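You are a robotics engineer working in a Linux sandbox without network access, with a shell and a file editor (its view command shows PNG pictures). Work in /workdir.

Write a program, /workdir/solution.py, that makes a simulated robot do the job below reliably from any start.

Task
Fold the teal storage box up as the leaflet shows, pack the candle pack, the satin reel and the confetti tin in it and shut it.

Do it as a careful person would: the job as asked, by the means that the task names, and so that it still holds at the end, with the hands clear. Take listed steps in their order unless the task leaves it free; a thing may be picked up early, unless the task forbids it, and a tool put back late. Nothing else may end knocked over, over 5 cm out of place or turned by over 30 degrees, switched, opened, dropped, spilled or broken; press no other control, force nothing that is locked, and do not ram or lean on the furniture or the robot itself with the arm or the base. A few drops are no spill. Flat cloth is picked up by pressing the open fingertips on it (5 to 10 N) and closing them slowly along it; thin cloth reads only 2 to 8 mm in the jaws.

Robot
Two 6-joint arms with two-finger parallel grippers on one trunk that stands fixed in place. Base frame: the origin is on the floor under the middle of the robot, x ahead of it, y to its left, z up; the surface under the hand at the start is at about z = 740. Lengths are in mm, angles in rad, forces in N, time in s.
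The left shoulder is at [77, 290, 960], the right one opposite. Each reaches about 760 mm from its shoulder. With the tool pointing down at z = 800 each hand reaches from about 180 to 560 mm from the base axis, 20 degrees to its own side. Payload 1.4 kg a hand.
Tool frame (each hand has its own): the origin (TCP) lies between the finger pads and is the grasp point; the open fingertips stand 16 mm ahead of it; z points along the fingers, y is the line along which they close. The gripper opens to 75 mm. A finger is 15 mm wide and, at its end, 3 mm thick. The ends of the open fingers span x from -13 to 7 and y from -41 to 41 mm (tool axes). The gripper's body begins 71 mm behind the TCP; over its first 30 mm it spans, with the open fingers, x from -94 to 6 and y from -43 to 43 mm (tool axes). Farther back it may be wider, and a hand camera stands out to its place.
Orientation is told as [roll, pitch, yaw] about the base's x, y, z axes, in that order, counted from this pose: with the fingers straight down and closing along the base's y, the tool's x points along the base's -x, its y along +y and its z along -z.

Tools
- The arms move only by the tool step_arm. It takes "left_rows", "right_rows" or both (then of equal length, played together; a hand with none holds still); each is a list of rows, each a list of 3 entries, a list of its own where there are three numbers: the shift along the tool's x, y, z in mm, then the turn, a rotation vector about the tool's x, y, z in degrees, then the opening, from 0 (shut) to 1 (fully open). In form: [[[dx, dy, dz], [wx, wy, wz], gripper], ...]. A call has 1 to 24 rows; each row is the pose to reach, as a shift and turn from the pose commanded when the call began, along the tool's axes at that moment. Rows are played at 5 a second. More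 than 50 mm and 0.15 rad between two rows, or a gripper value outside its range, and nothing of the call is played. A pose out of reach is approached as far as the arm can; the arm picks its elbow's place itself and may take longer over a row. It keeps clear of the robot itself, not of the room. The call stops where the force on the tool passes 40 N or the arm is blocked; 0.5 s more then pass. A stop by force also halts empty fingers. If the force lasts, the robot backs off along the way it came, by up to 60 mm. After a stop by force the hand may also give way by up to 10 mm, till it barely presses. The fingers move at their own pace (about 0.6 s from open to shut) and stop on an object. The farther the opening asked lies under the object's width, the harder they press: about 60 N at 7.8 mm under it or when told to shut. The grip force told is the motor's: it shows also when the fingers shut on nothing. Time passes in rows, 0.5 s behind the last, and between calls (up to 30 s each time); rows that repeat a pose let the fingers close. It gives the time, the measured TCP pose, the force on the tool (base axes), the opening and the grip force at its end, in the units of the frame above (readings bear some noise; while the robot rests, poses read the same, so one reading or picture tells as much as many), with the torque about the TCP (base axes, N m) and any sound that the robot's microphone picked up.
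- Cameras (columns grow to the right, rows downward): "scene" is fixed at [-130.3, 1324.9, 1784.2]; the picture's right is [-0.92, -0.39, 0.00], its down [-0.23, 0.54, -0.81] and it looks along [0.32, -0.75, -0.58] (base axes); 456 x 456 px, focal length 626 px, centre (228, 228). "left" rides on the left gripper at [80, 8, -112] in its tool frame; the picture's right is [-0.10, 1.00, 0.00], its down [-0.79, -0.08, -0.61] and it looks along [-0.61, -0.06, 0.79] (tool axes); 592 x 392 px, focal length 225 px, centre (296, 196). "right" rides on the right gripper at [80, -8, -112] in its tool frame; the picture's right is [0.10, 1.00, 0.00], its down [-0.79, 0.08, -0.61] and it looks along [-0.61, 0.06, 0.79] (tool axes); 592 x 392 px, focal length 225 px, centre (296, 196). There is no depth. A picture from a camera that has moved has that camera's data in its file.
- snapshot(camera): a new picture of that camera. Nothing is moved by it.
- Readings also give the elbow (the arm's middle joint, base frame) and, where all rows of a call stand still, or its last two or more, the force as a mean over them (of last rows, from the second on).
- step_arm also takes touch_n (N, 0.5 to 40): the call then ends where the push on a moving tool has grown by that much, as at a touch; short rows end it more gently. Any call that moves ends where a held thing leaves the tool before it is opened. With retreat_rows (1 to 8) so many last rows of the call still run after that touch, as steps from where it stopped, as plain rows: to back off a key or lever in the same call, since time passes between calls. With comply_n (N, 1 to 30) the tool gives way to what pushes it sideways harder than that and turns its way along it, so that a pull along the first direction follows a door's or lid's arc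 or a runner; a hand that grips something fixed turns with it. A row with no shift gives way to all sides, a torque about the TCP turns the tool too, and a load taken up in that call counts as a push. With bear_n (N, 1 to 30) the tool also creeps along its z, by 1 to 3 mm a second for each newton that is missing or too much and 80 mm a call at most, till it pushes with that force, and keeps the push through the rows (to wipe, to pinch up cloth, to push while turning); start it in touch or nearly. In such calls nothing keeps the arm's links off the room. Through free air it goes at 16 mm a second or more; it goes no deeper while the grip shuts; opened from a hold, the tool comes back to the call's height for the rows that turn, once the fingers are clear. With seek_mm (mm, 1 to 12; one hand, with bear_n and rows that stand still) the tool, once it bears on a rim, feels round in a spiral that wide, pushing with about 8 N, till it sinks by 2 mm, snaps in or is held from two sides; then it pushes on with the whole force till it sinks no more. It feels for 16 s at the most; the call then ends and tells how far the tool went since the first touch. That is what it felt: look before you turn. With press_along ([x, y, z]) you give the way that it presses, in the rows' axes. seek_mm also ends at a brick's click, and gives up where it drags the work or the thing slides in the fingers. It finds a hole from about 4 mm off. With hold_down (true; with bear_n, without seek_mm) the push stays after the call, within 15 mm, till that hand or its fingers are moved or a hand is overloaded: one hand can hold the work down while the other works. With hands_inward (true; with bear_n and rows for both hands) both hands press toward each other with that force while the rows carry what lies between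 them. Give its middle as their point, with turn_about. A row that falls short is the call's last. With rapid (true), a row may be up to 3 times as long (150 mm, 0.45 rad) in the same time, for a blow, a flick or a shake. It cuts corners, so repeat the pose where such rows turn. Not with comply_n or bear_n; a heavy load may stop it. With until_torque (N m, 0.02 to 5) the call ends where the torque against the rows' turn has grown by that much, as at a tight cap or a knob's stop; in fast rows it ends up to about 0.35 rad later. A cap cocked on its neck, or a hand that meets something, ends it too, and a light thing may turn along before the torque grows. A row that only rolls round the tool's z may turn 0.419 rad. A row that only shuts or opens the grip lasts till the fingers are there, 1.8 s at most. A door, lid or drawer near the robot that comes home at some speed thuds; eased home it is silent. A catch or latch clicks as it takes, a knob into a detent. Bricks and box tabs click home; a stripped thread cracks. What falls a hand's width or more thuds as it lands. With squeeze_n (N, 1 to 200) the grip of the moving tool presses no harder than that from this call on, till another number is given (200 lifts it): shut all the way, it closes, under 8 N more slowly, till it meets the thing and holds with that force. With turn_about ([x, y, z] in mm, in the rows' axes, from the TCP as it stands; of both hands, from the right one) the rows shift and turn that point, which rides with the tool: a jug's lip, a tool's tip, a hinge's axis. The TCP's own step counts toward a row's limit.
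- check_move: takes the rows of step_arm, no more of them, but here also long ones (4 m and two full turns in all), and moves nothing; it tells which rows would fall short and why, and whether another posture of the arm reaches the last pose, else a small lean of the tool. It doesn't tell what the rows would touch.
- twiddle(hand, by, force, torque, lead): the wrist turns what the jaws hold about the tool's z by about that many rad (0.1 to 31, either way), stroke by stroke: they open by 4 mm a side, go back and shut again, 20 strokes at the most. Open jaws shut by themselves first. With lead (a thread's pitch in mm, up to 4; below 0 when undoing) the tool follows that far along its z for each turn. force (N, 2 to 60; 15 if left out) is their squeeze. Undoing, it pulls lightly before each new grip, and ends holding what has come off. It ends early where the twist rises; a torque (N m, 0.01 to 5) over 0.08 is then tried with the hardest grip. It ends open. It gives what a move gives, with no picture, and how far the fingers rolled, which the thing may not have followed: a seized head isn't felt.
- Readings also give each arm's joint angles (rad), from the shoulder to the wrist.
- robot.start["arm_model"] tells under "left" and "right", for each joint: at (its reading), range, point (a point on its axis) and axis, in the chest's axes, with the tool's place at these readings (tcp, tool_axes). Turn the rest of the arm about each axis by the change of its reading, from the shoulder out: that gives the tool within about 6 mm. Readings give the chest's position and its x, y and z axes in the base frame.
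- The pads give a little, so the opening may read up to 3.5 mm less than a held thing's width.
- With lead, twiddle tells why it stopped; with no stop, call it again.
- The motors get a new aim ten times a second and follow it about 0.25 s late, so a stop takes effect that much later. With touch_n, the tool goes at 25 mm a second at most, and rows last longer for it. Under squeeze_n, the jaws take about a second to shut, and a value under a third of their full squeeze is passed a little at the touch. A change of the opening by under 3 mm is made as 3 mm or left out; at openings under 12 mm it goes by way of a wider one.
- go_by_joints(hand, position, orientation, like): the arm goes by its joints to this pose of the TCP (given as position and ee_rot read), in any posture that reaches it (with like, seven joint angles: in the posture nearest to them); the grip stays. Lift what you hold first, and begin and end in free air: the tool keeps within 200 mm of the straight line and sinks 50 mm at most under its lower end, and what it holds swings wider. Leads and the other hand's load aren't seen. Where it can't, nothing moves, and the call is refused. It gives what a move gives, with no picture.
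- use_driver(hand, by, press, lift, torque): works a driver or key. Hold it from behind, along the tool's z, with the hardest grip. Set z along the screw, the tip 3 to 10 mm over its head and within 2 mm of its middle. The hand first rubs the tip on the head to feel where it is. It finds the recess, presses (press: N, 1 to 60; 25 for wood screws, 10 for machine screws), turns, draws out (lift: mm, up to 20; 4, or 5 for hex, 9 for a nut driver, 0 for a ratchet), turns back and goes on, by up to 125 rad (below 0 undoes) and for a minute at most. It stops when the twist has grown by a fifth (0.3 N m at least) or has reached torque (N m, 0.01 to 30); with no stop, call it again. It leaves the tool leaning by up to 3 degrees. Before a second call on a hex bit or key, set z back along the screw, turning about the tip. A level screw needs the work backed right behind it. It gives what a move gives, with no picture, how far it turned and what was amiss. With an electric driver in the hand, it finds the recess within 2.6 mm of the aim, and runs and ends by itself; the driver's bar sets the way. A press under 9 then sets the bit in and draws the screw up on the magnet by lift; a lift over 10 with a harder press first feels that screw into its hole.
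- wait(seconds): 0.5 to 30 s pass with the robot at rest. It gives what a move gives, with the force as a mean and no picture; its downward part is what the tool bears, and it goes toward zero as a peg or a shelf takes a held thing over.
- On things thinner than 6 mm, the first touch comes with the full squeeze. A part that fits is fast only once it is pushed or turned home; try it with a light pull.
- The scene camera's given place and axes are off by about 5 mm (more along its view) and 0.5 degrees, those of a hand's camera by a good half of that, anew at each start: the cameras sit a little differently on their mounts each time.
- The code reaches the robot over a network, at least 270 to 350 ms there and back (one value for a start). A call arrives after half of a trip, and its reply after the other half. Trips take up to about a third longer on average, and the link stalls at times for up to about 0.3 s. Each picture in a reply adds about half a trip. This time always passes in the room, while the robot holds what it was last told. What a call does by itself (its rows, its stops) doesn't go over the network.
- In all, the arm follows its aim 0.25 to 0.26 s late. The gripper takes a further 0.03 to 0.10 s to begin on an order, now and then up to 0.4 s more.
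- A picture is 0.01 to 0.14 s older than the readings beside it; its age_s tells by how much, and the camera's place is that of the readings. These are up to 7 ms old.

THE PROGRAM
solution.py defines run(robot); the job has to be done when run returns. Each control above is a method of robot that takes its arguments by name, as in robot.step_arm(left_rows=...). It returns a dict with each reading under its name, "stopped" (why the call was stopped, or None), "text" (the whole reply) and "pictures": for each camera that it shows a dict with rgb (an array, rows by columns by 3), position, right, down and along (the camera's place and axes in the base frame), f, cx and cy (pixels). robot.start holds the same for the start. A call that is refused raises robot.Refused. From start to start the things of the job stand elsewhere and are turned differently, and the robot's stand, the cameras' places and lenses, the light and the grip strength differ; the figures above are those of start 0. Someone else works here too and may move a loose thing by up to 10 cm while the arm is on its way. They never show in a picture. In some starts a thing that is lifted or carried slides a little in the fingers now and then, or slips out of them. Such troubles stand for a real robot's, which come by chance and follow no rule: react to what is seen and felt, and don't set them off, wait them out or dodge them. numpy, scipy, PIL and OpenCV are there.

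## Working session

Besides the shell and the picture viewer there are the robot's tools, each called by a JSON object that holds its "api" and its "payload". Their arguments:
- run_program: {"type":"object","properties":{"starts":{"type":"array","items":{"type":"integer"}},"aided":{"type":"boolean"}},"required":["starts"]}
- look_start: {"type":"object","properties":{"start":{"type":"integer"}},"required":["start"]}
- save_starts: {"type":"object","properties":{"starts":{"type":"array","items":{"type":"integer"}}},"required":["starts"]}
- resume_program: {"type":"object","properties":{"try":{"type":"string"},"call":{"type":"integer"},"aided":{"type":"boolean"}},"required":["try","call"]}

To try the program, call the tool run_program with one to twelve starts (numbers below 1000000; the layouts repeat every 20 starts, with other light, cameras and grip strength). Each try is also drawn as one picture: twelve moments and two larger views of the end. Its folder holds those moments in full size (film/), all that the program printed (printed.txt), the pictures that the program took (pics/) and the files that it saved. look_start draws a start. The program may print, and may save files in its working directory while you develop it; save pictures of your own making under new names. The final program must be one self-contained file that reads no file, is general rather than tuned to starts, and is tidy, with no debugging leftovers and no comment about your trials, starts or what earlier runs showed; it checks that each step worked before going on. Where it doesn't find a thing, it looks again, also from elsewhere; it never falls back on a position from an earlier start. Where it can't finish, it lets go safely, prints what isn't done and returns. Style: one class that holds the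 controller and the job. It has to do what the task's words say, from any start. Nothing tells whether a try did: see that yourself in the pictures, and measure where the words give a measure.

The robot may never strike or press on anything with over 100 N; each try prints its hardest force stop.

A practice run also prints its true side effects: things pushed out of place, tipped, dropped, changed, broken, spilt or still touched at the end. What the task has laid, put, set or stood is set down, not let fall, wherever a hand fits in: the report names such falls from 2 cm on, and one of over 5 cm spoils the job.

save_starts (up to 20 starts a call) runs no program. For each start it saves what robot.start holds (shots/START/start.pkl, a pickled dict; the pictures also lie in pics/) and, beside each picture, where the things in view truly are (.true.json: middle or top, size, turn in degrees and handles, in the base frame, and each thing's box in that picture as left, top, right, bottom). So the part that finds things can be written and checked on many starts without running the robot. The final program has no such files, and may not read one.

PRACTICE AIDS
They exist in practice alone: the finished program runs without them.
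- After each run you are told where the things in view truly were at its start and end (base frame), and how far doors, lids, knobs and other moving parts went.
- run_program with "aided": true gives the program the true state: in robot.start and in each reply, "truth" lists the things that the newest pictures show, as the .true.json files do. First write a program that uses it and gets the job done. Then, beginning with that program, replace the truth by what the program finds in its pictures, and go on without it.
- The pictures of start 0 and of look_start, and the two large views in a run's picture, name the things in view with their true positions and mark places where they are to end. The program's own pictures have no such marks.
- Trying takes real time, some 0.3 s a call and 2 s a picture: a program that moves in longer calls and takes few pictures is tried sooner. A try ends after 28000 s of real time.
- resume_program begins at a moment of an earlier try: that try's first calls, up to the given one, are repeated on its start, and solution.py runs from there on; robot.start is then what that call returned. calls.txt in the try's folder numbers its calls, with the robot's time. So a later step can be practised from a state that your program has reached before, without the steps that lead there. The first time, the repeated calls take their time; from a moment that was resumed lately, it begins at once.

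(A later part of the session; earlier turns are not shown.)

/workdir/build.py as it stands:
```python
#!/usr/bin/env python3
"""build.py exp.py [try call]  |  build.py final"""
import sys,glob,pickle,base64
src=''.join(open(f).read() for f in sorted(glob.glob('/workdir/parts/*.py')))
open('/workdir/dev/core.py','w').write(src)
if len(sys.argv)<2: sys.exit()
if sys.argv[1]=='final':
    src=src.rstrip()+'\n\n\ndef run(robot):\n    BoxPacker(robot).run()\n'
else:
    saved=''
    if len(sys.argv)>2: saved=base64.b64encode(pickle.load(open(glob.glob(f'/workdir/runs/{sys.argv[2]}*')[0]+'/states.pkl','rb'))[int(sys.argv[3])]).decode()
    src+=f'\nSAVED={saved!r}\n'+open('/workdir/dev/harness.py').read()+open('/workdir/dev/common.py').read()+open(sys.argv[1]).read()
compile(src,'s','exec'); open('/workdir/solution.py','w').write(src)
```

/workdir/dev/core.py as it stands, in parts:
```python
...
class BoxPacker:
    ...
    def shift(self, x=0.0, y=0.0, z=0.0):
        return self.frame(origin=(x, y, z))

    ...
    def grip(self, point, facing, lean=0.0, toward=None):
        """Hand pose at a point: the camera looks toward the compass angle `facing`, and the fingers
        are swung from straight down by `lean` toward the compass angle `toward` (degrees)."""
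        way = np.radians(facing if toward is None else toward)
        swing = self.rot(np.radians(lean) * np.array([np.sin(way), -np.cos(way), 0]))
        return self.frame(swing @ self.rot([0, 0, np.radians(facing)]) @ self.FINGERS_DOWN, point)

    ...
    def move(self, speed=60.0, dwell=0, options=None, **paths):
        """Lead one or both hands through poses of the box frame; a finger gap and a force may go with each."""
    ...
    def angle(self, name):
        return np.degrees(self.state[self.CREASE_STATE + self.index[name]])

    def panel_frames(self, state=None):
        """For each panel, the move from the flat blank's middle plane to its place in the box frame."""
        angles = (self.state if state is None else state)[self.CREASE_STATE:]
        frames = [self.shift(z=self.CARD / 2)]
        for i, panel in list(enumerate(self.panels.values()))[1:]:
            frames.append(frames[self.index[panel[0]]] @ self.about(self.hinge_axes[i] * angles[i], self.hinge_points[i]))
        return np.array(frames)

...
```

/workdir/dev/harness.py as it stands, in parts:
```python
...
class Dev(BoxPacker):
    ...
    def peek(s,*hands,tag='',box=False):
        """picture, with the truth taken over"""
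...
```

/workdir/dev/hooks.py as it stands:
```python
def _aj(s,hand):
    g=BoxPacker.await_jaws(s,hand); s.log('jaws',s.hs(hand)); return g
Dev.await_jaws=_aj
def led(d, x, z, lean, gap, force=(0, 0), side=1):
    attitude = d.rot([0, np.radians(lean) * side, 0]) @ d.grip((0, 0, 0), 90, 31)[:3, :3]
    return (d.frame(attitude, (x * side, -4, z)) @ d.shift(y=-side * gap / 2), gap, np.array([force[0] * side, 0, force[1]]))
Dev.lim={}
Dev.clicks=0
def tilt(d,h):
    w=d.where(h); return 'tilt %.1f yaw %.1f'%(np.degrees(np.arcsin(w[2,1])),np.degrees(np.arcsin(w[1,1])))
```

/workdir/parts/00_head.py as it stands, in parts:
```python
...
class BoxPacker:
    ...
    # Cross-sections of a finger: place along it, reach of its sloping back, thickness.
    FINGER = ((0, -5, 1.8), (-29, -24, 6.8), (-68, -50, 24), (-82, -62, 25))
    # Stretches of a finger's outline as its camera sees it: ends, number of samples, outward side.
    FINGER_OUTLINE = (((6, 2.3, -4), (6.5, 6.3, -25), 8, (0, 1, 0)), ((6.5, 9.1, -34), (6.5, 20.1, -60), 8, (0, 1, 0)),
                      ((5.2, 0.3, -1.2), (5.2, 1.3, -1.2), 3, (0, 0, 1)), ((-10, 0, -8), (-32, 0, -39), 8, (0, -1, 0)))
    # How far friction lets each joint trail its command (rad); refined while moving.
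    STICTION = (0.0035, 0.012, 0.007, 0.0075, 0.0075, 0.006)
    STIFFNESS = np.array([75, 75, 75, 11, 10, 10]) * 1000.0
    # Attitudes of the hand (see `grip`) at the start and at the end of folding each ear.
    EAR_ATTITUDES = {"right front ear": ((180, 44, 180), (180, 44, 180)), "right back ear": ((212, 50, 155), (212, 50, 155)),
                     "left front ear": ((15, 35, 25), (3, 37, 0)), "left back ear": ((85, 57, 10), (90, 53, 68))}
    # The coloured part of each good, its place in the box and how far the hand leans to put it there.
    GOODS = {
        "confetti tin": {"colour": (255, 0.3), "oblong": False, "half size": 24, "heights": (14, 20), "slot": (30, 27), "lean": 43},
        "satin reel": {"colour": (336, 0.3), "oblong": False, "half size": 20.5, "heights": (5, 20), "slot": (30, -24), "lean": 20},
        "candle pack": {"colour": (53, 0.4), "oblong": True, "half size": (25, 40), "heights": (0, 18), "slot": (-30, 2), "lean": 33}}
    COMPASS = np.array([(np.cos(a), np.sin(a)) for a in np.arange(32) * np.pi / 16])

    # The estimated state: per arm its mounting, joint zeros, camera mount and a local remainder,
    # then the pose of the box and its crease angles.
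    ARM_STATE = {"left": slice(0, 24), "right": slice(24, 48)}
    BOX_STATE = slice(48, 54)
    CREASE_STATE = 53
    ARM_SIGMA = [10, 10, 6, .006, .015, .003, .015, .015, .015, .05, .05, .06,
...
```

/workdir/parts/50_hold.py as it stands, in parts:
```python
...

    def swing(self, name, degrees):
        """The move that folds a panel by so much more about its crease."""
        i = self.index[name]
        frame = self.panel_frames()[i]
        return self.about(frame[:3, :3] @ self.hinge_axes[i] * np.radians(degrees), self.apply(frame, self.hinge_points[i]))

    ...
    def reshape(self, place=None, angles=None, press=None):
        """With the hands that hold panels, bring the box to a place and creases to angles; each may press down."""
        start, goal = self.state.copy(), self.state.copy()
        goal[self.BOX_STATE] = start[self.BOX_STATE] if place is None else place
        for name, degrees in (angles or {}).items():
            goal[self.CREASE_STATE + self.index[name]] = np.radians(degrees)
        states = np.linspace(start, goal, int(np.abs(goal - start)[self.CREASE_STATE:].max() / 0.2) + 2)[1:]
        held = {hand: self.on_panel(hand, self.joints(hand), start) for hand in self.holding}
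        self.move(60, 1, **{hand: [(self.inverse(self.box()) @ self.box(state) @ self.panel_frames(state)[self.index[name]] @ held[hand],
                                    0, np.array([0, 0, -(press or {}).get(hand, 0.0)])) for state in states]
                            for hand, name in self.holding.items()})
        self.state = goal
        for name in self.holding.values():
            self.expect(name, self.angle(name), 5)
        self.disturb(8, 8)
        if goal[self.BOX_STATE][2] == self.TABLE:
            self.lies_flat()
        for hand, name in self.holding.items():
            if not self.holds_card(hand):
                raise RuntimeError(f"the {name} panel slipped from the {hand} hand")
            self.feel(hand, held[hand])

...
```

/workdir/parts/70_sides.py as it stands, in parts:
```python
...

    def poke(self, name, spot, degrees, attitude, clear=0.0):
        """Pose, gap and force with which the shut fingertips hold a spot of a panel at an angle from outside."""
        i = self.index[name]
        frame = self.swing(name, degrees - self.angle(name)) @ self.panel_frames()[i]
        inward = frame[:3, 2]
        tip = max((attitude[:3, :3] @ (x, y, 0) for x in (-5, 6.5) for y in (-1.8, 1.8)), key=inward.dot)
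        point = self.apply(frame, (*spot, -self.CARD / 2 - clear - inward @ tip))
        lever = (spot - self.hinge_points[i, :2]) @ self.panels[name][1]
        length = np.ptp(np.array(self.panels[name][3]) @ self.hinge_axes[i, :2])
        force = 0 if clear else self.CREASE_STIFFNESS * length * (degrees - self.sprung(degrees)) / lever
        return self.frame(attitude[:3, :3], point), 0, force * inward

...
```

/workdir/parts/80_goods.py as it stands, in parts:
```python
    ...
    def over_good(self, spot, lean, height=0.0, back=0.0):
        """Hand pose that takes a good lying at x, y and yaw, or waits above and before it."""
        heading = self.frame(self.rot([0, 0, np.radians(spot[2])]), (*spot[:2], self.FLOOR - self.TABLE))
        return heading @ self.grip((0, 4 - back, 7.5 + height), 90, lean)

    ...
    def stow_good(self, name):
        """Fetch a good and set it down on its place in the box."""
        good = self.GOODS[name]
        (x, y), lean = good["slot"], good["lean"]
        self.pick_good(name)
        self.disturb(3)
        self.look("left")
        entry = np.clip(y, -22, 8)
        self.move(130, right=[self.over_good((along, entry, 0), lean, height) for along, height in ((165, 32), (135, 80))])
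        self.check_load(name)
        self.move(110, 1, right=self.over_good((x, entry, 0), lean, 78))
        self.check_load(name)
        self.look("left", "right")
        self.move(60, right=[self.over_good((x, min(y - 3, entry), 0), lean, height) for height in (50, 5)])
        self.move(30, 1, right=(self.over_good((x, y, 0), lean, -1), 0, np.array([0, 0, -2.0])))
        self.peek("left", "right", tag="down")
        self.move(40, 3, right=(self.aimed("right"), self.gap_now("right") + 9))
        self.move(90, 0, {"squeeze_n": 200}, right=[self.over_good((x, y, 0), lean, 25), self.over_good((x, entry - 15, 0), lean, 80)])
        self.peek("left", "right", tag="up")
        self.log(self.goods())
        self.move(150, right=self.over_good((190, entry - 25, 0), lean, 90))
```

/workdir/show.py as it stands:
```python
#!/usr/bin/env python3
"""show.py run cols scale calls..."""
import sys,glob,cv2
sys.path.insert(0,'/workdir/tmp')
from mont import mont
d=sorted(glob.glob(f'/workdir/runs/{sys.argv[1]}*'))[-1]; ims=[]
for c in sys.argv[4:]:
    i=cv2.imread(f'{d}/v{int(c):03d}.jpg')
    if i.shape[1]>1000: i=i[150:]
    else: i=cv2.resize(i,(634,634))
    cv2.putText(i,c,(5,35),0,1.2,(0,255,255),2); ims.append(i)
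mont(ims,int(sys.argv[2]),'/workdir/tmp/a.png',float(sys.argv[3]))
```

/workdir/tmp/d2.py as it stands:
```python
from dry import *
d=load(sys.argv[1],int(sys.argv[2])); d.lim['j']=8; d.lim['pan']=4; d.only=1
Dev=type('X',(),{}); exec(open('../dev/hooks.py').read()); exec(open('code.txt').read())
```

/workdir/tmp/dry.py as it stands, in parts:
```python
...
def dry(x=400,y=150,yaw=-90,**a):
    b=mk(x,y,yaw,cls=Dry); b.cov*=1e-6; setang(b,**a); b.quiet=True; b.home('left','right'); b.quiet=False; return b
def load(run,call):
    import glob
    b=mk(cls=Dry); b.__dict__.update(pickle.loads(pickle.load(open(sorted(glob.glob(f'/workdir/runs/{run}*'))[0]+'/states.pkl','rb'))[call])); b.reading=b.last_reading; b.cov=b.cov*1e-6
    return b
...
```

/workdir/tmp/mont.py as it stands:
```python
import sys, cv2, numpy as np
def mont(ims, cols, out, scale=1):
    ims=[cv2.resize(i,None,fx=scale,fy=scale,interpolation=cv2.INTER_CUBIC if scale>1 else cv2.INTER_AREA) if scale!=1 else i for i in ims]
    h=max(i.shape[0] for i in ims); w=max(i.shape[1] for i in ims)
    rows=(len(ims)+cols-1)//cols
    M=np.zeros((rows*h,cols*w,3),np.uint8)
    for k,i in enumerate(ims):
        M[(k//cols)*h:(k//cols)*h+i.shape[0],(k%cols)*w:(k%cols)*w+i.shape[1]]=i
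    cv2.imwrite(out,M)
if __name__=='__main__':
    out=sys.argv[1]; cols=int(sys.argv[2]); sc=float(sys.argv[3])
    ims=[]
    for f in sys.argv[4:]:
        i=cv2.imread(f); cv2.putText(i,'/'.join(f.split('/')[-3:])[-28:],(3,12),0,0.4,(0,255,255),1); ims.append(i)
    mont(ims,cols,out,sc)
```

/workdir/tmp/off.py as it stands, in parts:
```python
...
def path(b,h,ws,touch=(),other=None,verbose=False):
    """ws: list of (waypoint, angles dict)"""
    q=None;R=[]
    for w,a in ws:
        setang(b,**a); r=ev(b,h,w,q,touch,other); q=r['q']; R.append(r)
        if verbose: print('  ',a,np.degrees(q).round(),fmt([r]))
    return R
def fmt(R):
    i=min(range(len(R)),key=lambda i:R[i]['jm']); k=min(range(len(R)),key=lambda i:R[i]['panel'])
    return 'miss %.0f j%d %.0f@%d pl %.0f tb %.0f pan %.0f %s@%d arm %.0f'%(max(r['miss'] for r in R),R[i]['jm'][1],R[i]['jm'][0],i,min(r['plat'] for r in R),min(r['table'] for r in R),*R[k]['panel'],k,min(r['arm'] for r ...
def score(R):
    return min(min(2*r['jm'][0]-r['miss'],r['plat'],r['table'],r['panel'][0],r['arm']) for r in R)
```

{"api": "resume_program", "payload": {"try": "060_start0", "call": 259, "aided": true}}

```text
start 0: the program ran to its end; ended at 496 s after 68 calls; force stops 0; side effects: none; picture: runs/061_start0/film.png
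truly, at the start (base frame, mm): teal storage box middle [388.0, 138.0, 741.0], turned -102.0 degrees; candle pack middle [543.0, -152.0, 753.0], turned -80.0 degrees; teal storage box inside top [392.0, 137.0, 743.0], turned -102.0 degrees; satin reel middle [448.0, -162.0, 754.0], turned -93.0 degrees; confetti tin middle [369.0, -172.0, 754.0], turned -73.0 degrees; parts tray middle [463.0, -161.0, 745.0], turned -83.0 degrees; teal storage box front wall middle [303.0, 156.0, 741.0], turned to 0.0 degrees (shut 90.0, open 0.0); teal storage box right inner wall middle [347.0, -49.0, 741.0], turned to 0.0 degrees (shut 90.0, open 0.0); teal storage box right front ear middle [280.0, 44.0, 741.0], turned to -0.0 degrees (shut 90.0, open 0.0); teal storage box right wall top middle [354.0, -17.0, 741.0], turned to 0.0 degrees (shut 90.0, open 0.0); teal storage box right outer wall middle [361.0, 16.0, 741.0], turned to -0.0 degrees (shut 90.0, open 0.0); teal storage box left front ear middle [329.0, 268.0, 741.0], turned to -0.0 degrees (shut 90.0, open 0.0); teal storage box right back ear middle [447.0, 7.0, 741.0], turned to 0.0 degrees (shut 90.0, open 0.0); teal storage box back wall middle [473.0, 119.0, 741.0], turned to -0.0 degrees (shut 90.0, open 0.0); teal storage box left outer wall middle [414.0, 259.0, 741.0], turned to -0.0 degrees (shut 90.0, open 0.0); teal storage box left wall top middle [421.0, 292.0, 741.0], turned to 0.0 degrees (shut 90.0, open 0.0)
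truly, at the end (base frame, mm): teal storage box middle [376.0, 145.0, 741.0], turned -87.0 degrees; candle pack middle [389.0, 117.0, 772.0], turned -87.0 degrees; teal storage box inside top [380.0, 145.0, 743.0], turned -87.0 degrees; satin reel middle [353.0, 112.0, 753.0], turned -92.0 degrees; confetti tin middle [402.0, 115.0, 753.0], turned -69.0 degrees; teal storage box left lid wing middle [429.0, 252.0, 858.0], turned to 0.4 degrees (shut 90.0, open 0.0); teal storage box left wall top middle [372.0, 235.0, 803.0], turned to 81.3 degrees (shut 90.0, open 0.0); teal storage box left outer wall middle [372.0, 239.0, 772.0], turned to 89.6 degrees (shut 90.0, open 0.0); teal storage box left inner wall middle [372.0, 231.0, 774.0], turned to 97.9 degrees (shut 90.0, open 0.0); teal storage box right wall top middle [380.0, 55.0, 803.0], turned to 80.5 degrees (shut 90.0, open 0.0); teal storage box right lid wing middle [439.0, 44.0, 858.0], turned to 1.4 degrees (shut 90.0, open 0.0); parts tray middle [463.0, -161.0, 745.0], turned -83.0 degrees; teal storage box right outer wall middle [381.0, 52.0, 772.0], turned to 89.6 degrees (shut 90.0, open 0.0); teal storage box right inner wall middle [380.0, 59.0, 774.0], turned to 98.8 degrees (shut 90.0, open 0.0); teal storage box lid middle [434.0, 148.0, 857.0], turned to -1.5 degrees (shut 90.0, open 0.0); teal storage box tuck flap middle [437.0, 148.0, 939.0], turned to -0.2 degrees (shut 90.0, open 0.0)
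truly, parts that move: teal storage box front wall turns from 90 (shut) to 0 (open) degrees: 0 at the start, 0 to 89.4 on the way, 89.4 at the end; teal storage box right inner wall turns from 90 (shut) to 0 (open) degrees: 0 at the start, 0 to 98.8 on the way, 98.8 at the end; teal storage box right front ear turns from 90 (shut) to 0 (open) degrees: -0 at the start, -0 to 89.5 on the way, 89.5 at the end; teal storage box right wall top turns from 90 (shut) to 0 (open) degrees: 0 at the start, 0 to 80.5 on the way, 80.5 at the end; teal storage box right outer wall turns from 90 (shut) to 0 (open) degrees: -0 at the start, -0 to 89.6 on the way, 89.6 at the end; teal storage box left front ear turns from 90 (shut) to 0 (open) degrees: -0 at the start, -0 to 89.6 on the way, 89.5 at the end; teal storage box right back ear turns from 90 (shut) to 0 (open) degrees: 0 at the start, 0 to 0 on the way, 0 at the end; teal storage box back wall turns from 90 (shut) to 0 (open) degrees: -0 at the start, -0 to 90.1 on the way, 89.9 at the end
```

```bash
cd /workdir && ./L 0 | cut -c1-260 | tail -30
```

```text
/workdir/runs/061_start0
[260]  box 385,89,741 y-90 t0 F=89 Li=97 Lo=89 Lt=81 Rfe=89 Ri=98 Ro=89 Rt=80 | l [-227.8  -30.   130.6] off[-1.9  0.5 -0.1] F[ 1 -1 -1] g74.6
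[269] satin reel [254.2  63.5  -0.1] [253.5  10.5  -0.1] candle [241.  158.   13.4] y-80 t0 satin  [251.    5.   14.4] y-95 t0 confet [30.  23.  13.4] y-73 t0
[273] satin reel [254.7   5.7  -0.1] [253.7  15.8  -0.1] candle [241.  158.   13.4] y-80 t0 satin  [251.    5.   14.4] y-95 t0 confet [30.  23.  13.4] y-73 t0
[279] jaws r [253.9  10.   10.3] off[-0.8  0.3 -0.7] F[ 0 -1  1] g46.6
[289] down box 385,89,741 y-90 t0 B=90 F=89 Li=97 Lo=89 Lt=81 Ri=98 Ro=89 Rt=80 | l [-228.3  -29.4  131.1] off[-1.9  0.7  0.2] F[ 0 -1  0] g74.6 | r [ 33.  -23.5  10.4] off[ 3.  -3.5  0.4] F[ 2 -3  3] g46.6
[293] up box 385,89,741 y-90 t0 B=90 F=89 Li=97 Lo=89 Lt=81 Ri=98 Ro=89 Rt=80 | l [-228.3  -29.3  131.1] off[-1.9  0.8  0.2] F[ 1 -1  1] g74.6 | r [ 30.3 -35.5  86.3] off[ 0.3 -2.5 -4.7] F[ 0  0 -3] g55.7
[293] candle [241.  158.   13.4] y-80 t0 satin  [ 30.  -25.   13.4] y-95 t0 confet [30.  23.  13.4] y-73 t0
[303] candle pack [242.8 160.7  10. ] [240.1 162.2   9.8] candle [241.  158.   13.4] y-80 t0 satin  [ 30.  -25.   13.4] y-95 t0 confet [30.  23.  13.4] y-73 t0
[309] jaws r [242.2 163.3   9.8] off[ 0.1 -1.3 -1.2] F[ 1 -2  0] g48.6
[319] down box 375,144,741 y-87 t0 B=90 F=89 Lfe=89 Li=97 Lo=89 Lt=81 Ri=98 Ro=89 Rt=80 Rw=1 lid=-1 | l [-229.1  -29.6  131. ] off[-2.2  0.7  0.1] F[1 0 0] g74.6 | r [-29.8   4.1  28.2] off[ 0.2 -1.9 18.2] F[ 5 -5  8] g48.8
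[323] up box 376,145,741 y-87 t0 B=89 F=89 Li=97 Lt=81 Ri=98 Ro=89 Rt=80 Rw=1 lid=-1 | l [-229.1  -29.6  131. ] off[-2.2  0.7  0.1] F[0 0 0] g74.6 | r [-27.5 -10.3  83.9] off[ 2.5 -1.3 -7.1] F[ 4 -2 -2] g57.9
[323] candle [28.6 11.5 32.4] y-87 t0 satin  [ 31.8 -24.7  13.4] y-92 t0 confet [31.3 24.4 13.4] y-69 t0
[327]  box 376,145,741 y-87 t0 Li=97 Lo=89 Lt=81 Ri=98 Ro=89 Rt=80 Rw=1 lid=-1 | 
[327] end 494.0 cpu 4
```

```bash
cd /workdir && ls runs/061*/ | tr '\n' ' '; ./show.py 061 2 0.55 311 314 315 317; sed -n 308,320p runs/061*/calls.txt | cut -c1-150
```

```text
calls.txt film film.png log.txt pics printed.txt solution.py states.pkl v260.jpg v262.jpg v264.jpg v271.jpg v281.jpg v284.jpg v285.jpg v288.jpg v289.jpg v292.jpg v293.jpg v296.jpg v298.jpg v311.jpg v314.jpg v315.jpg v318.jpg v319.jpg v322.jpg v323.jpg v325.jpg v326.jpg v327.jpg views.pkl 308 471.6 s step_arm
309 472.8 s step_arm
310 474.1 s step_arm
311 474.4 s snapshot
312 477.5 s step_arm
313 480.2 s step_arm
314 480.5 s snapshot
315 481.1 s snapshot
316 483.7 s step_arm
317 485.1 s step_arm
318 485.4 s snapshot
319 486.0 s snapshot
320 488.4 s step_arm[ WARN:0@0.038] global loadsave.cpp:275 findDecoder imread_('/workdir/runs/061_start0/v317.jpg'): can't open/read file: check file path/integrity
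Traceback (most recent call last):
  File "/workdir/./show.py", line 9, in <module>
    if i.shape[1]>1000: i=i[150:]
       ^^^^^^^
AttributeError: 'NoneType' object has no attribute 'shape'
```

View /workdir/tmp/a.png

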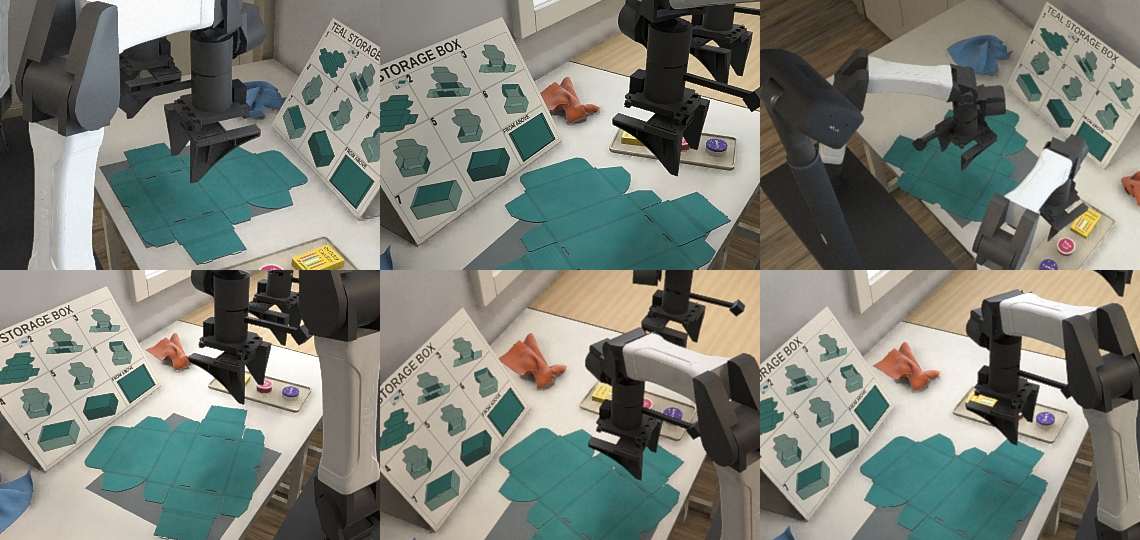

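```bash
cd /workdir && ./show.py 061 2 0.5 311 314 315 318
```

```text
(no output)
```

View /workdir/tmp/a.png

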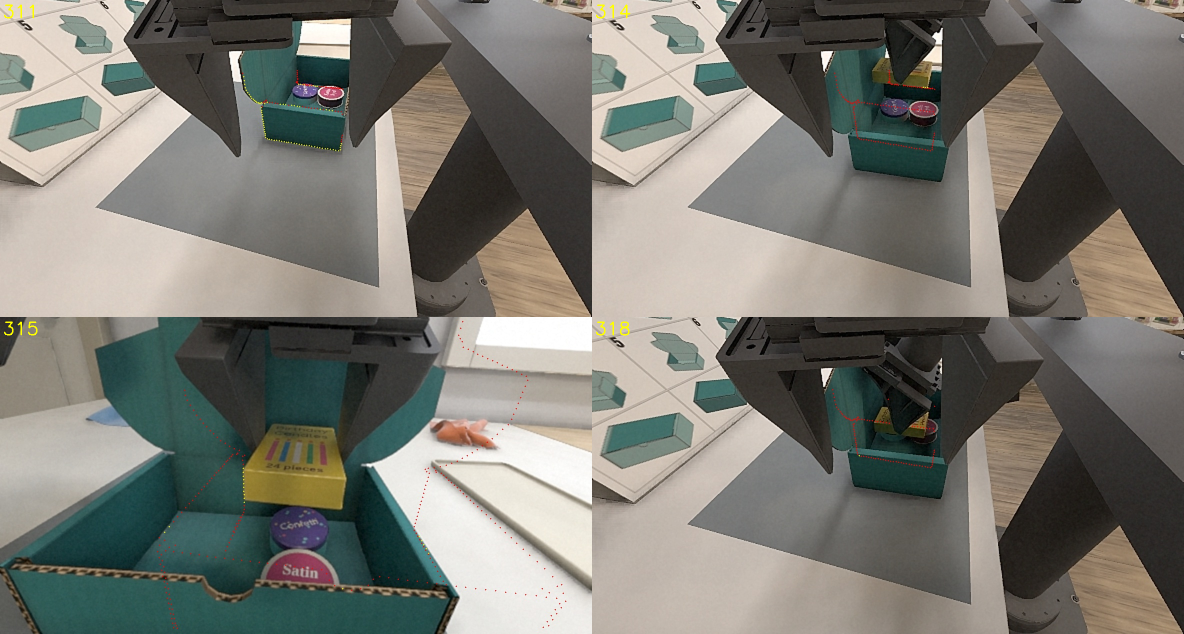

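```bash
cd /workdir && python3 - <<'E'
s=open('parts/80_goods.py').read()
s=s.replace('''        entry = np.clip(y, -22, 8)
        self.move(130, right=[self.over_good((along, entry, 0), lean, height) for along, height in ((165, 32), (135, 80))])''','''        entry = min(y - 12, -20)
        self.move(130, right=[self.over_good((along, entry, 0), lean, height) for along, height in ((215, 36), (140, 80))])''')
s=s.replace('''[self.over_good((x, min(y - 3, entry), 0), lean, height) for height in (50, 5)]''','''[self.over_good((x, np.clip(y - 3, -22, 8), 0), lean, height) for height in (68, 5)]''')
s=s.replace("(x, entry - 15, 0), lean, 80","(x, entry, 0), lean, 80").replace("(190, entry - 25, 0)","(215, entry - 10, 0)")
open('parts/80_goods.py','w').write(s)
s=open('parts/00_head.py').read()
s=s.replace('"lean": 33','"lean": 36')
open('parts/00_head.py','w').write(s)
s=open('tmp/dry.py').read()
s+='\nDry.goods=lambda s:""\n'
open('tmp/dry.py','w').write(s)
E
sed -i 's/d.lim\[.pan.\]=4/d.lim["pan"]=int(__import__("os").environ.get("P",4))/' tmp/d2.py
P=14 N=40 ./D "for n in d.GOODS: d.stow_good(n)" 061 294;  ./B "d.peek('left')
for n in list(d.GOODS)[2:]: d.stow_good(n)
d.look('left','right'); d.peek('scene')" 061 294
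```

```text
stow_good:move(60, right=[self.over_g r j5 52@0 pl 43 tb 32 pan 11 F/body@4 arm 76
stow_good:move(30, 1, right=(self.ove r j5 54@0 pl 63 tb 26 pan 1 lid/fing@2 arm 78
stow_good:move(40, 3, right=(self.aim r j5 54@0 pl 78 tb 26 pan 1 lid/fing@0 arm 83
stow_good:move(90, 0, {"squeeze_n": 2 r j5 52@3 pl 36 tb 38 pan 1 lid/fing@0 arm 81
stow_good:move(60, right=[self.over_g r j4 38@0 pl 56 tb 56 pan 7 lid/fing@1 arm 90
stow_good:move(30, 1, right=(self.ove r j4 49@0 pl 51 tb 50 pan 8 lid/fing@0 arm 89
stow_good:move(40, 3, right=(self.aim r j4 50@0 pl 54 tb 50 pan 9 lid/fing@0 arm 89
stow_good:move(90, 0, {"squeeze_n": 2 r j4 37@3 pl 54 tb 63 pan 9 lid/fing@0 arm 89
stow_good:move(60, right=[self.over_g r j4 44@0 pl 55 tb 49 pan 14 F/fing@4 arm 17
stow_good:move(30, 1, right=(self.ove r j4 55@0 pl 55 tb 43 pan 12 lid/fing@1 arm 19
stow_good:move(40, 3, right=(self.aim r j4 55@0 pl 60 tb 43 pan 12 lid/fing@0 arm 20
stow_good:move(90, 0, {"squeeze_n": 2 r j4 43@3 pl 48 tb 56 pan 12 lid/fing@0 arm 19
```

{"api": "resume_program", "payload": {"try": "061_start0", "call": 294, "aided": true}}

```text
start 0: the program ran to its end; ended at 496 s after 33 calls; force stops 0; side effects: none; picture: runs/062_start0/film.png
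truly, at the start (base frame, mm): teal storage box middle [388.0, 138.0, 741.0], turned -102.0 degrees; candle pack middle [543.0, -152.0, 753.0], turned -80.0 degrees; teal storage box inside top [392.0, 137.0, 743.0], turned -102.0 degrees; satin reel middle [448.0, -162.0, 754.0], turned -93.0 degrees; confetti tin middle [369.0, -172.0, 754.0], turned -73.0 degrees; parts tray middle [463.0, -161.0, 745.0], turned -83.0 degrees; teal storage box front wall middle [303.0, 156.0, 741.0], turned to 0.0 degrees (shut 90.0, open 0.0); teal storage box right inner wall middle [347.0, -49.0, 741.0], turned to 0.0 degrees (shut 90.0, open 0.0); teal storage box right front ear middle [280.0, 44.0, 741.0], turned to -0.0 degrees (shut 90.0, open 0.0); teal storage box right wall top middle [354.0, -17.0, 741.0], turned to 0.0 degrees (shut 90.0, open 0.0); teal storage box right outer wall middle [361.0, 16.0, 741.0], turned to -0.0 degrees (shut 90.0, open 0.0); teal storage box left front ear middle [329.0, 268.0, 741.0], turned to -0.0 degrees (shut 90.0, open 0.0); teal storage box right back ear middle [447.0, 7.0, 741.0], turned to 0.0 degrees (shut 90.0, open 0.0); teal storage box back wall middle [473.0, 119.0, 741.0], turned to -0.0 degrees (shut 90.0, open 0.0); teal storage box left outer wall middle [414.0, 259.0, 741.0], turned to -0.0 degrees (shut 90.0, open 0.0); teal storage box left wall top middle [421.0, 292.0, 741.0], turned to 0.0 degrees (shut 90.0, open 0.0)
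truly, at the end (base frame, mm): teal storage box middle [385.0, 89.0, 741.0], turned -90.0 degrees; candle pack middle [384.0, 121.0, 752.0], turned -90.0 degrees; teal storage box inside top [389.0, 89.0, 743.0], turned -90.0 degrees; satin reel middle [360.0, 60.0, 753.0], turned -95.0 degrees; confetti tin middle [408.0, 59.0, 753.0], turned -73.0 degrees; teal storage box right wall top middle [384.0, -1.0, 803.0], turned to 80.5 degrees (shut 90.0, open 0.0); teal storage box right lid wing middle [440.0, -16.0, 858.0], turned to 0.5 degrees (shut 90.0, open 0.0); teal storage box right outer wall middle [384.0, -4.0, 772.0], turned to 89.6 degrees (shut 90.0, open 0.0); teal storage box left lid wing middle [442.0, 193.0, 858.0], turned to 0.4 degrees (shut 90.0, open 0.0); teal storage box right inner wall middle [384.0, 3.0, 774.0], turned to 98.8 degrees (shut 90.0, open 0.0); teal storage box left wall top middle [386.0, 179.0, 803.0], turned to 81.3 degrees (shut 90.0, open 0.0); parts tray middle [463.0, -161.0, 745.0], turned -83.0 degrees; teal storage box left outer wall middle [386.0, 183.0, 772.0], turned to 89.6 degrees (shut 90.0, open 0.0); teal storage box left inner wall middle [386.0, 176.0, 774.0], turned to 97.9 degrees (shut 90.0, open 0.0); teal storage box front wall middle [328.0, 90.0, 772.0], turned to 89.3 degrees (shut 90.0, open 0.0); teal storage box lid middle [441.0, 89.0, 857.0], turned to 0.3 degrees (shut 90.0, open 0.0)
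truly, parts that move: teal storage box front wall turns from 90 (shut) to 0 (open) degrees: 0 at the start, 0 to 89.3 on the way, 89.3 at the end; teal storage box right inner wall turns from 90 (shut) to 0 (open) degrees: 0 at the start, 0 to 98.8 on the way, 98.8 at the end; teal storage box right front ear turns from 90 (shut) to 0 (open) degrees: -0 at the start, -0 to -0 on the way, -0 at the end; teal storage box right wall top turns from 90 (shut) to 0 (open) degrees: 0 at the start, 0 to 80.5 on the way, 80.5 at the end; teal storage box right outer wall turns from 90 (shut) to 0 (open) degrees: -0 at the start, -0 to 89.6 on the way, 89.6 at the end; teal storage box left front ear turns from 90 (shut) to 0 (open) degrees: -0 at the start, -0 to -0 on the way, -0 at the end; teal storage box right back ear turns from 90 (shut) to 0 (open) degrees: 0 at the start, 0 to 0 on the way, 0 at the end; teal storage box back wall turns from 90 (shut) to 0 (open) degrees: -0 at the start, -0 to 90.1 on the way, 90.1 at the end
```

```bash
cd /workdir && ./L 0 | cut -c1-260 | tail -30; ls runs/062*/ | tr '\n' ' '
```

```text
/workdir/runs/062_start0
[295]  box 385,89,741 y-90 t0 F=89 Li=97 Lo=89 Lt=81 Ri=98 Ro=89 Rt=80 | l [-228.3  -29.3  131.1] off[-1.9  0.8  0.2] F[ 1 -1  0] g74.6
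[304] candle pack [242.9 160.8   9.6] [239.9 162.7   9.7] candle [241.  158.   13.4] y-80 t0 satin  [ 30.  -25.   13.4] y-95 t0 confet [30.  23.  13.4] y-73 t0
[309] jaws r [240.2 163.5  10.3] off[-1.9 -1.3 -0.7] F[ 0 -1  2] g48.6
[319] down box 385,89,741 y-90 t0 B=90 F=89 Li=97 Lo=89 Lt=81 Ri=98 Ro=89 Rt=80 | l [-228.8  -28.3  130.9] off[-2.1  0.8  0.1] F[ 0 -1  0] g74.6 | r [-27.9   0.8   9.5] off[ 2.1 -5.2 -0.5] F[ 4 -2  2] g48.8
[323] up box 385,89,741 y-90 t0 B=90 F=89 Li=97 Lo=89 Lt=81 Ri=98 Ro=89 Rt=80 | l [-228.9  -28.3  130.9] off[-2.2  0.8  0.1] F[ 0 -1  0] g74.6 | r [-28.5 -17.3  85.8] off[ 1.5 -1.3 -5.2] F[ 0  1 -2] g57.9
[323] candle [-32.   -1.   12.4] y-90 t0 satin  [ 29.  -25.   13.4] y-95 t0 confet [30.  23.  13.4] y-73 t0
[327]  box 385,89,741 y-90 t0 F=89 Li=97 Lo=89 Lt=81 Ri=98 Ro=89 Rt=80 | 
[327] end 494.3 cpu 2
calls.txt film film.png log.txt pics printed.txt solution.py states.pkl v295.jpg v297.jpg v299.jpg v311.jpg v314.jpg v315.jpg v318.jpg v319.jpg v322.jpg v323.jpg v325.jpg v326.jpg v327.jpg views.pkl 
```

```bash
cd /workdir && python3 - <<'E'
s=open('parts/70_sides.py').read()
s=s.replace('''    def poke(self, name, spot, degrees, attitude, clear=0.0):''','''    def poke(self, name, spot, degrees, attitude, clear=0.0, **others):''')
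s=s.replace('''        frame = self.swing(name, degrees - self.angle(name)) @ self.panel_frames()[i]
''','''        frame = self.panel_frames(self.folded({name: degrees, **others}))[i]
''')
open('parts/70_sides.py','w').write(s)
s=open('parts/50_hold.py').read()
s=s.replace('''        start, goal = self.state.copy(), self.state.copy()
        goal[self.BOX_STATE] = start[self.BOX_STATE] if place is None else place
        for name, degrees in (angles or {}).items():
            goal[self.CREASE_STATE + self.index[name]] = np.radians(degrees)
''','''        start, goal = self.state.copy(), self.folded(angles or {})
        goal[self.BOX_STATE] = start[self.BOX_STATE] if place is None else place
''')
s=s.replace('''    def swing(self''','''    def folded(self, angles):
        """The present state with some creases at other angles."""
        state = self.state.copy()
        for name, degrees in angles.items():
            state[self.CREASE_STATE + self.index[name]] = np.radians(degrees)
        return state

    def swing(self''')
open('parts/50_hold.py','w').write(s)
E
./build.py; cat > tmp/s2.py <<'E'
from dry import *
d=load('062',327)
keep=d.state.copy()
def f(p,h):
    d.state=keep.copy(); name=h+' wing'; sp=(122*d.SIDE[h],117.7+p[6])
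    ws=[(d.poke(name,sp,a,d.grip((0,0,0),*(p[:3]+(p[3:6]-p[:3])*a/97)),cl,lid=l),{'Lw':a,'Rw':a,'lid':l}) for l,a,cl in((0,0,14),(0,0,0),(8,25,0),(14,50,0),(16,75,0),(10,97,0),(30,97,0),(52,93,0))]
    R=path(d,h,ws,[name]); return score(R)-max(0,p[6]-80)-max(0,62-p[6]),fmt(R)
rng=np.random.default_rng(0)
for h,p0 in (('left',(60,50,-20,30,55,0,75)),('left',(-35,60,-35,0,65,0,75)),('right',(120,50,200,150,55,180,75)),('right',(215,60,215,180,65,180,75))):
    p=np.array(p0,float); b=f(p,h); print(p,b)
    for it in range(200):
        q=p+rng.normal(0,5,7).round(); c=f(q,h)
        if c[0]>b[0]: p,b=q,c
    print('  ->',p,b)
E
cd tmp && time python3 s2.py
```

```text
[ 60.  50. -20.  30.  55.   0.  75.] (np.float64(-100.55384436346291), 'miss 104 j4 2@0 pl 120 tb 71 pan 7 Li/tip@7 arm 99')
  -> [ 75.  27.   3.  41.  60. -16.  80.] (np.float64(11.515752512322932), 'miss 0 j4 9@5 pl 126 tb 86 pan 12 Lt/tip@7 arm 99')
[-35.  60. -35.   0.  65.   0.  75.] (np.float64(-275.8246495497046), 'miss 279 j4 1@2 pl 146 tb 34 pan 7 Li/tip@7 arm 99')
  -> [-16.  30.   8. -15.  62.  85.  80.] (np.float64(14.179656333856066), 'miss 0 j3 8@7 pl 27 tb 74 pan 14 Lt/tip@7 arm 99')
[120.  50. 200. 150.  55. 180.  75.] (np.float64(5.456847677425412), 'miss 4 j4 5@1 pl 126 tb 69 pan 7 Rt/tip@7 arm 99')
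  -> [129.  39. 188. 165.  51. 179.  80.] (np.float64(10.54296431601291), 'miss 0 j4 21@0 pl 141 tb 77 pan 11 Rt/tip@7 arm 99')
[215.  60. 215. 180.  65. 180.  75.] (np.float64(-512.8557308470004), 'miss 516 j4 1@2 pl 171 tb -192 pan 7 Rt/tip@7 arm 99')
  -> [221.  41. 200. 207.  57. 203.  80.] (np.float64(10.183838082214717), 'miss 0 j6 10@0 pl 175 tb 59 pan 10 Rt/tip@7 arm 99')
real	0m40.829s
user	0m40.685s
sys	0m0.204s
```

```bash
cd /workdir && cat > parts/85_lid.py <<'E'

    # ------------------------------------------------------------------ the lid

    def fold_wings(self):
        """Push both wings in from outside and, pressing on them, draw the lid down until they are inside the walls."""
        def both(*stages):
            paths = {}
            for hand in self.HANDS:
                first, last = np.array(self.ATTITUDES[hand + " wing"])
                paths[hand] = [self.poke(hand + " wing", (122 * self.SIDE[hand], 195), degrees,
                                         self.grip((0, 0, 0), *(first + (last - first) * degrees / 97)), clear, lid=lid)
                               for lid, degrees, clear in stages]
            return paths

        lid, start = self.angle("lid"), min(self.angle("left wing"), self.angle("right wing"))
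        behind = both((lid, start, 16))
        self.move(150, **{hand: [(self.shift(55 * self.SIDE[hand], 0, 10) @ behind[hand][0][0], 0)] + behind[hand] for hand in self.HANDS})
        self.peek("left", "right", tag="behind")
        self.move(50, 1, **both((lid, start, 0), (6, 25, 0), (10, 50, 0), (12, 75, 0), (12, 97, 0)))
        self.peek("left", "right", tag="in")
        self.move(40, 1, **both((25, 97, 0), (38, 96, 0), (54, 94, 0)))
        self.peek("left", "right", tag="down")
        self.move(60, **both((54, 90, 2), (54, 90, 25)))
        self.peek("left", "right", tag="off")
E
python3 - <<'E'
import re
s=open('/workdir/parts/00_head.py').read()
s=s.replace("EAR_ATTITUDES = {","ATTITUDES = {\n        ").replace('''                     "left front ear"''','''        "left front ear"''').replace("(90, 53, 68))}",'''(90, 53, 68)),
        "right wing": ((125, 38, 185), (150, 52, 180)), "left wing": ((70, 30, 5), (50, 52, 0))}''').replace("folding each ear","folding each ear and wing")
open('/workdir/parts/00_head.py','w').write(s)
s=open('/workdir/parts/70_sides.py').read()
s=s.replace("EAR_ATTITUDES","ATTITUDES")
open('/workdir/parts/70_sides.py','w').write(s)
E
P=10 N=40 ./D "d.fold_wings(); d.pause('left',10); d.peek('left','scene')" 062 327
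```

```text
fold_wings:move(40, 1, **both((25, 97, l j5 33@1 pl 96 tb 92 pan -1 Lw/fing@5 arm 140
fold_wings:move(40, 1, **both((25, 97, r j5 43@0 pl 124 tb 75 pan 9 Rw/body@5 arm 140
fold_wings:move(60, **both((54, 90, 2) l j5 35@0 pl 96 tb 93 pan -1 Lw/fing@0 arm 158
fold_wings:move(60, **both((54, 90, 2) r j5 44@2 pl 123 tb 77 pan 9 Rw/body@0 arm 158
pause:play({hand: [(self.aim[hand l j5 37@0 pl 96 tb 93 pan 3 Lw/fing@0 arm 213
```

{"api": "resume_program", "payload": {"try": "062_start0", "call": 327, "aided": true}}

```text
start 0: the program ran to its end; ended at 516 s after 15 calls; force stops 0; side effects: none; picture: runs/063_start0/film.png
truly, at the start (base frame, mm): teal storage box middle [388.0, 138.0, 741.0], turned -102.0 degrees; candle pack middle [543.0, -152.0, 753.0], turned -80.0 degrees; teal storage box inside top [392.0, 137.0, 743.0], turned -102.0 degrees; satin reel middle [448.0, -162.0, 754.0], turned -93.0 degrees; confetti tin middle [369.0, -172.0, 754.0], turned -73.0 degrees; parts tray middle [463.0, -161.0, 745.0], turned -83.0 degrees; teal storage box front wall middle [303.0, 156.0, 741.0], turned to 0.0 degrees (shut 90.0, open 0.0); teal storage box right inner wall middle [347.0, -49.0, 741.0], turned to 0.0 degrees (shut 90.0, open 0.0); teal storage box right front ear middle [280.0, 44.0, 741.0], turned to -0.0 degrees (shut 90.0, open 0.0); teal storage box right wall top middle [354.0, -17.0, 741.0], turned to 0.0 degrees (shut 90.0, open 0.0); teal storage box right outer wall middle [361.0, 16.0, 741.0], turned to -0.0 degrees (shut 90.0, open 0.0); teal storage box left front ear middle [329.0, 268.0, 741.0], turned to -0.0 degrees (shut 90.0, open 0.0); teal storage box right back ear middle [447.0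, 7.0, 741.0], turned to 0.0 degrees (shut 90.0, open 0.0); teal storage box back wall middle [473.0, 119.0, 741.0], turned to -0.0 degrees (shut 90.0, open 0.0); teal storage box left outer wall middle [414.0, 259.0, 741.0], turned to -0.0 degrees (shut 90.0, open 0.0); teal storage box left wall top middle [421.0, 292.0, 741.0], turned to 0.0 degrees (shut 90.0, open 0.0)
truly, at the end (base frame, mm): teal storage box middle [287.0, 89.0, 741.0], turned -90.0 degrees; candle pack middle [286.0, 121.0, 752.0], turned -89.0 degrees; teal storage box inside top [291.0, 88.0, 743.0], turned -90.0 degrees; satin reel middle [261.0, 58.0, 753.0], turned -95.0 degrees; confetti tin middle [313.0, 58.0, 753.0], turned -72.0 degrees; teal storage box left lid wing middle [340.0, 193.0, 858.0], turned to 1.4 degrees (shut 90.0, open 0.0); teal storage box right lid wing middle [338.0, -16.0, 858.0], turned to 1.5 degrees (shut 90.0, open 0.0); teal storage box right back ear middle [317.0, -2.0, 770.0], turned to 89.5 degrees (shut 90.0, open 0.0); teal storage box right wall top middle [286.0, -2.0, 803.0], turned to 80.5 degrees (shut 90.0, open 0.0); teal storage box left wall top middle [287.0, 179.0, 803.0], turned to 81.3 degrees (shut 90.0, open 0.0); teal storage box right outer wall middle [286.0, -5.0, 772.0], turned to 89.6 degrees (shut 90.0, open 0.0); teal storage box right inner wall middle [286.0, 2.0, 774.0], turned to 98.8 degrees (shut 90.0, open 0.0); teal storage box left outer wall middle [287.0, 182.0, 772.0], turned to 89.6 degrees (shut 90.0, open 0.0); teal storage box left inner wall middle [287.0, 175.0, 774.0], turned to 97.9 degrees (shut 90.0, open 0.0); teal storage box right front ear middle [255.0, -1.0, 771.0], turned to 89.5 degrees (shut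 90.0, open 0.0); teal storage box left front ear middle [256.0, 179.0, 771.0], turned to 89.5 degrees (shut 90.0, open 0.0)
truly, parts that move: teal storage box front wall turns from 90 (shut) to 0 (open) degrees: 0 at the start, 0 to 89.3 on the way, 89.3 at the end; teal storage box right inner wall turns from 90 (shut) to 0 (open) degrees: 0 at the start, 0 to 98.8 on the way, 98.8 at the end; teal storage box right front ear turns from 90 (shut) to 0 (open) degrees: -0 at the start, -0 to 89.5 on the way, 89.5 at the end; teal storage box right wall top turns from 90 (shut) to 0 (open) degrees: 0 at the start, 0 to 80.5 on the way, 80.5 at the end; teal storage box right outer wall turns from 90 (shut) to 0 (open) degrees: -0 at the start, -0 to 89.6 on the way, 89.6 at the end; teal storage box left front ear turns from 90 (shut) to 0 (open) degrees: -0 at the start, -0 to 89.5 on the way, 89.5 at the end; teal storage box right back ear turns from 90 (shut) to 0 (open) degrees: 0 at the start, 0 to 89.5 on the way, 89.5 at the end; teal storage box back wall turns from 90 (shut) to 0 (open) degrees: -0 at the start, -0 to 90.1 on the way, 90.1 at the end
```

```bash
cd /workdir && ./L 0 | cut -c1-260 | tail -30; ls runs/063*/ | tr '\n' ' '
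```

```text
/workdir/runs/063_start0
[330] behind box 385,89,741 y-90 t0 Lbe=89 Li=97 Lo=89 Lt=81 Rbe=89 Ri=98 Ro=89 Rt=80 | l [-122.    80.4  139.6] off[ 0.2 -0.1 -0.3] F[-1  0  1] g0.0 | r [123.1  79.2 141.2] off[ 0.9 -1.   1.3] F[  2 -10  -2] g0.0
[333] in box 326,87,741 y-90 t0 Lbe=89 Li=97 Lo=89 Lt=81 Lw=1 Rbe=89 Ri=98 Rt=80 Rw=1 lid=2 | l [-72.8   2.2 135.1] off[8.9 0.6 5. ] F[-1 -1  2] g0.0 | r [ 72.7   3.2 135.9] off[-9.2  1.6  5.8] F[-1  2 -1] g0.0
[336] down box 290,89,741 y-90 t0 Lbe=89 Li=97 Lo=89 Lt=81 Lw=4 Rbe=89 Ri=98 Ro=89 Rt=80 Rw=2 lid=4 | l [-74.4 -28.9  87.9] off[ 9.3  0.4 12. ] F[0 0 6] g0.0 | r [ 72.5 -26.2  95. ] off[-11.6   3.2  19.1] F[3 0 7] g0.0
[339] off box 287,89,741 y-90 t0 Lbe=89 Lfe=89 Li=97 Lo=89 Lt=81 Lw=1 Rbe=89 Rfe=89 Ri=98 Ro=89 Rt=80 Rw=1 | l [-110.6  -29.8   75.3] off[ 0.6 -0.6 -0.8] F[ 3 -4  1] g0.0 | r [111.8 -30.9  73.5] off[ 0.2 -1.7 -2.6] F[-2  2 -3] g0.0
[342]  box 287,89,741 y-90 t0 Lfe=89 Li=97 Lo=89 Lt=81 Lw=1 Rbe=89 Rfe=89 Ri=98 Ro=89 Rt=80 Rw=1 | l [-110.9  -29.4   75.4] off[ 0.4 -0.1 -0.7] F[ 2 -3  1] g0.0
[342] end 514.7 cpu 1
calls.txt film film.png log.txt pics printed.txt solution.py states.pkl v329.jpg v330.jpg v332.jpg v333.jpg v335.jpg v336.jpg v338.jpg v339.jpg v341.jpg v342.jpg views.pkl 
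```

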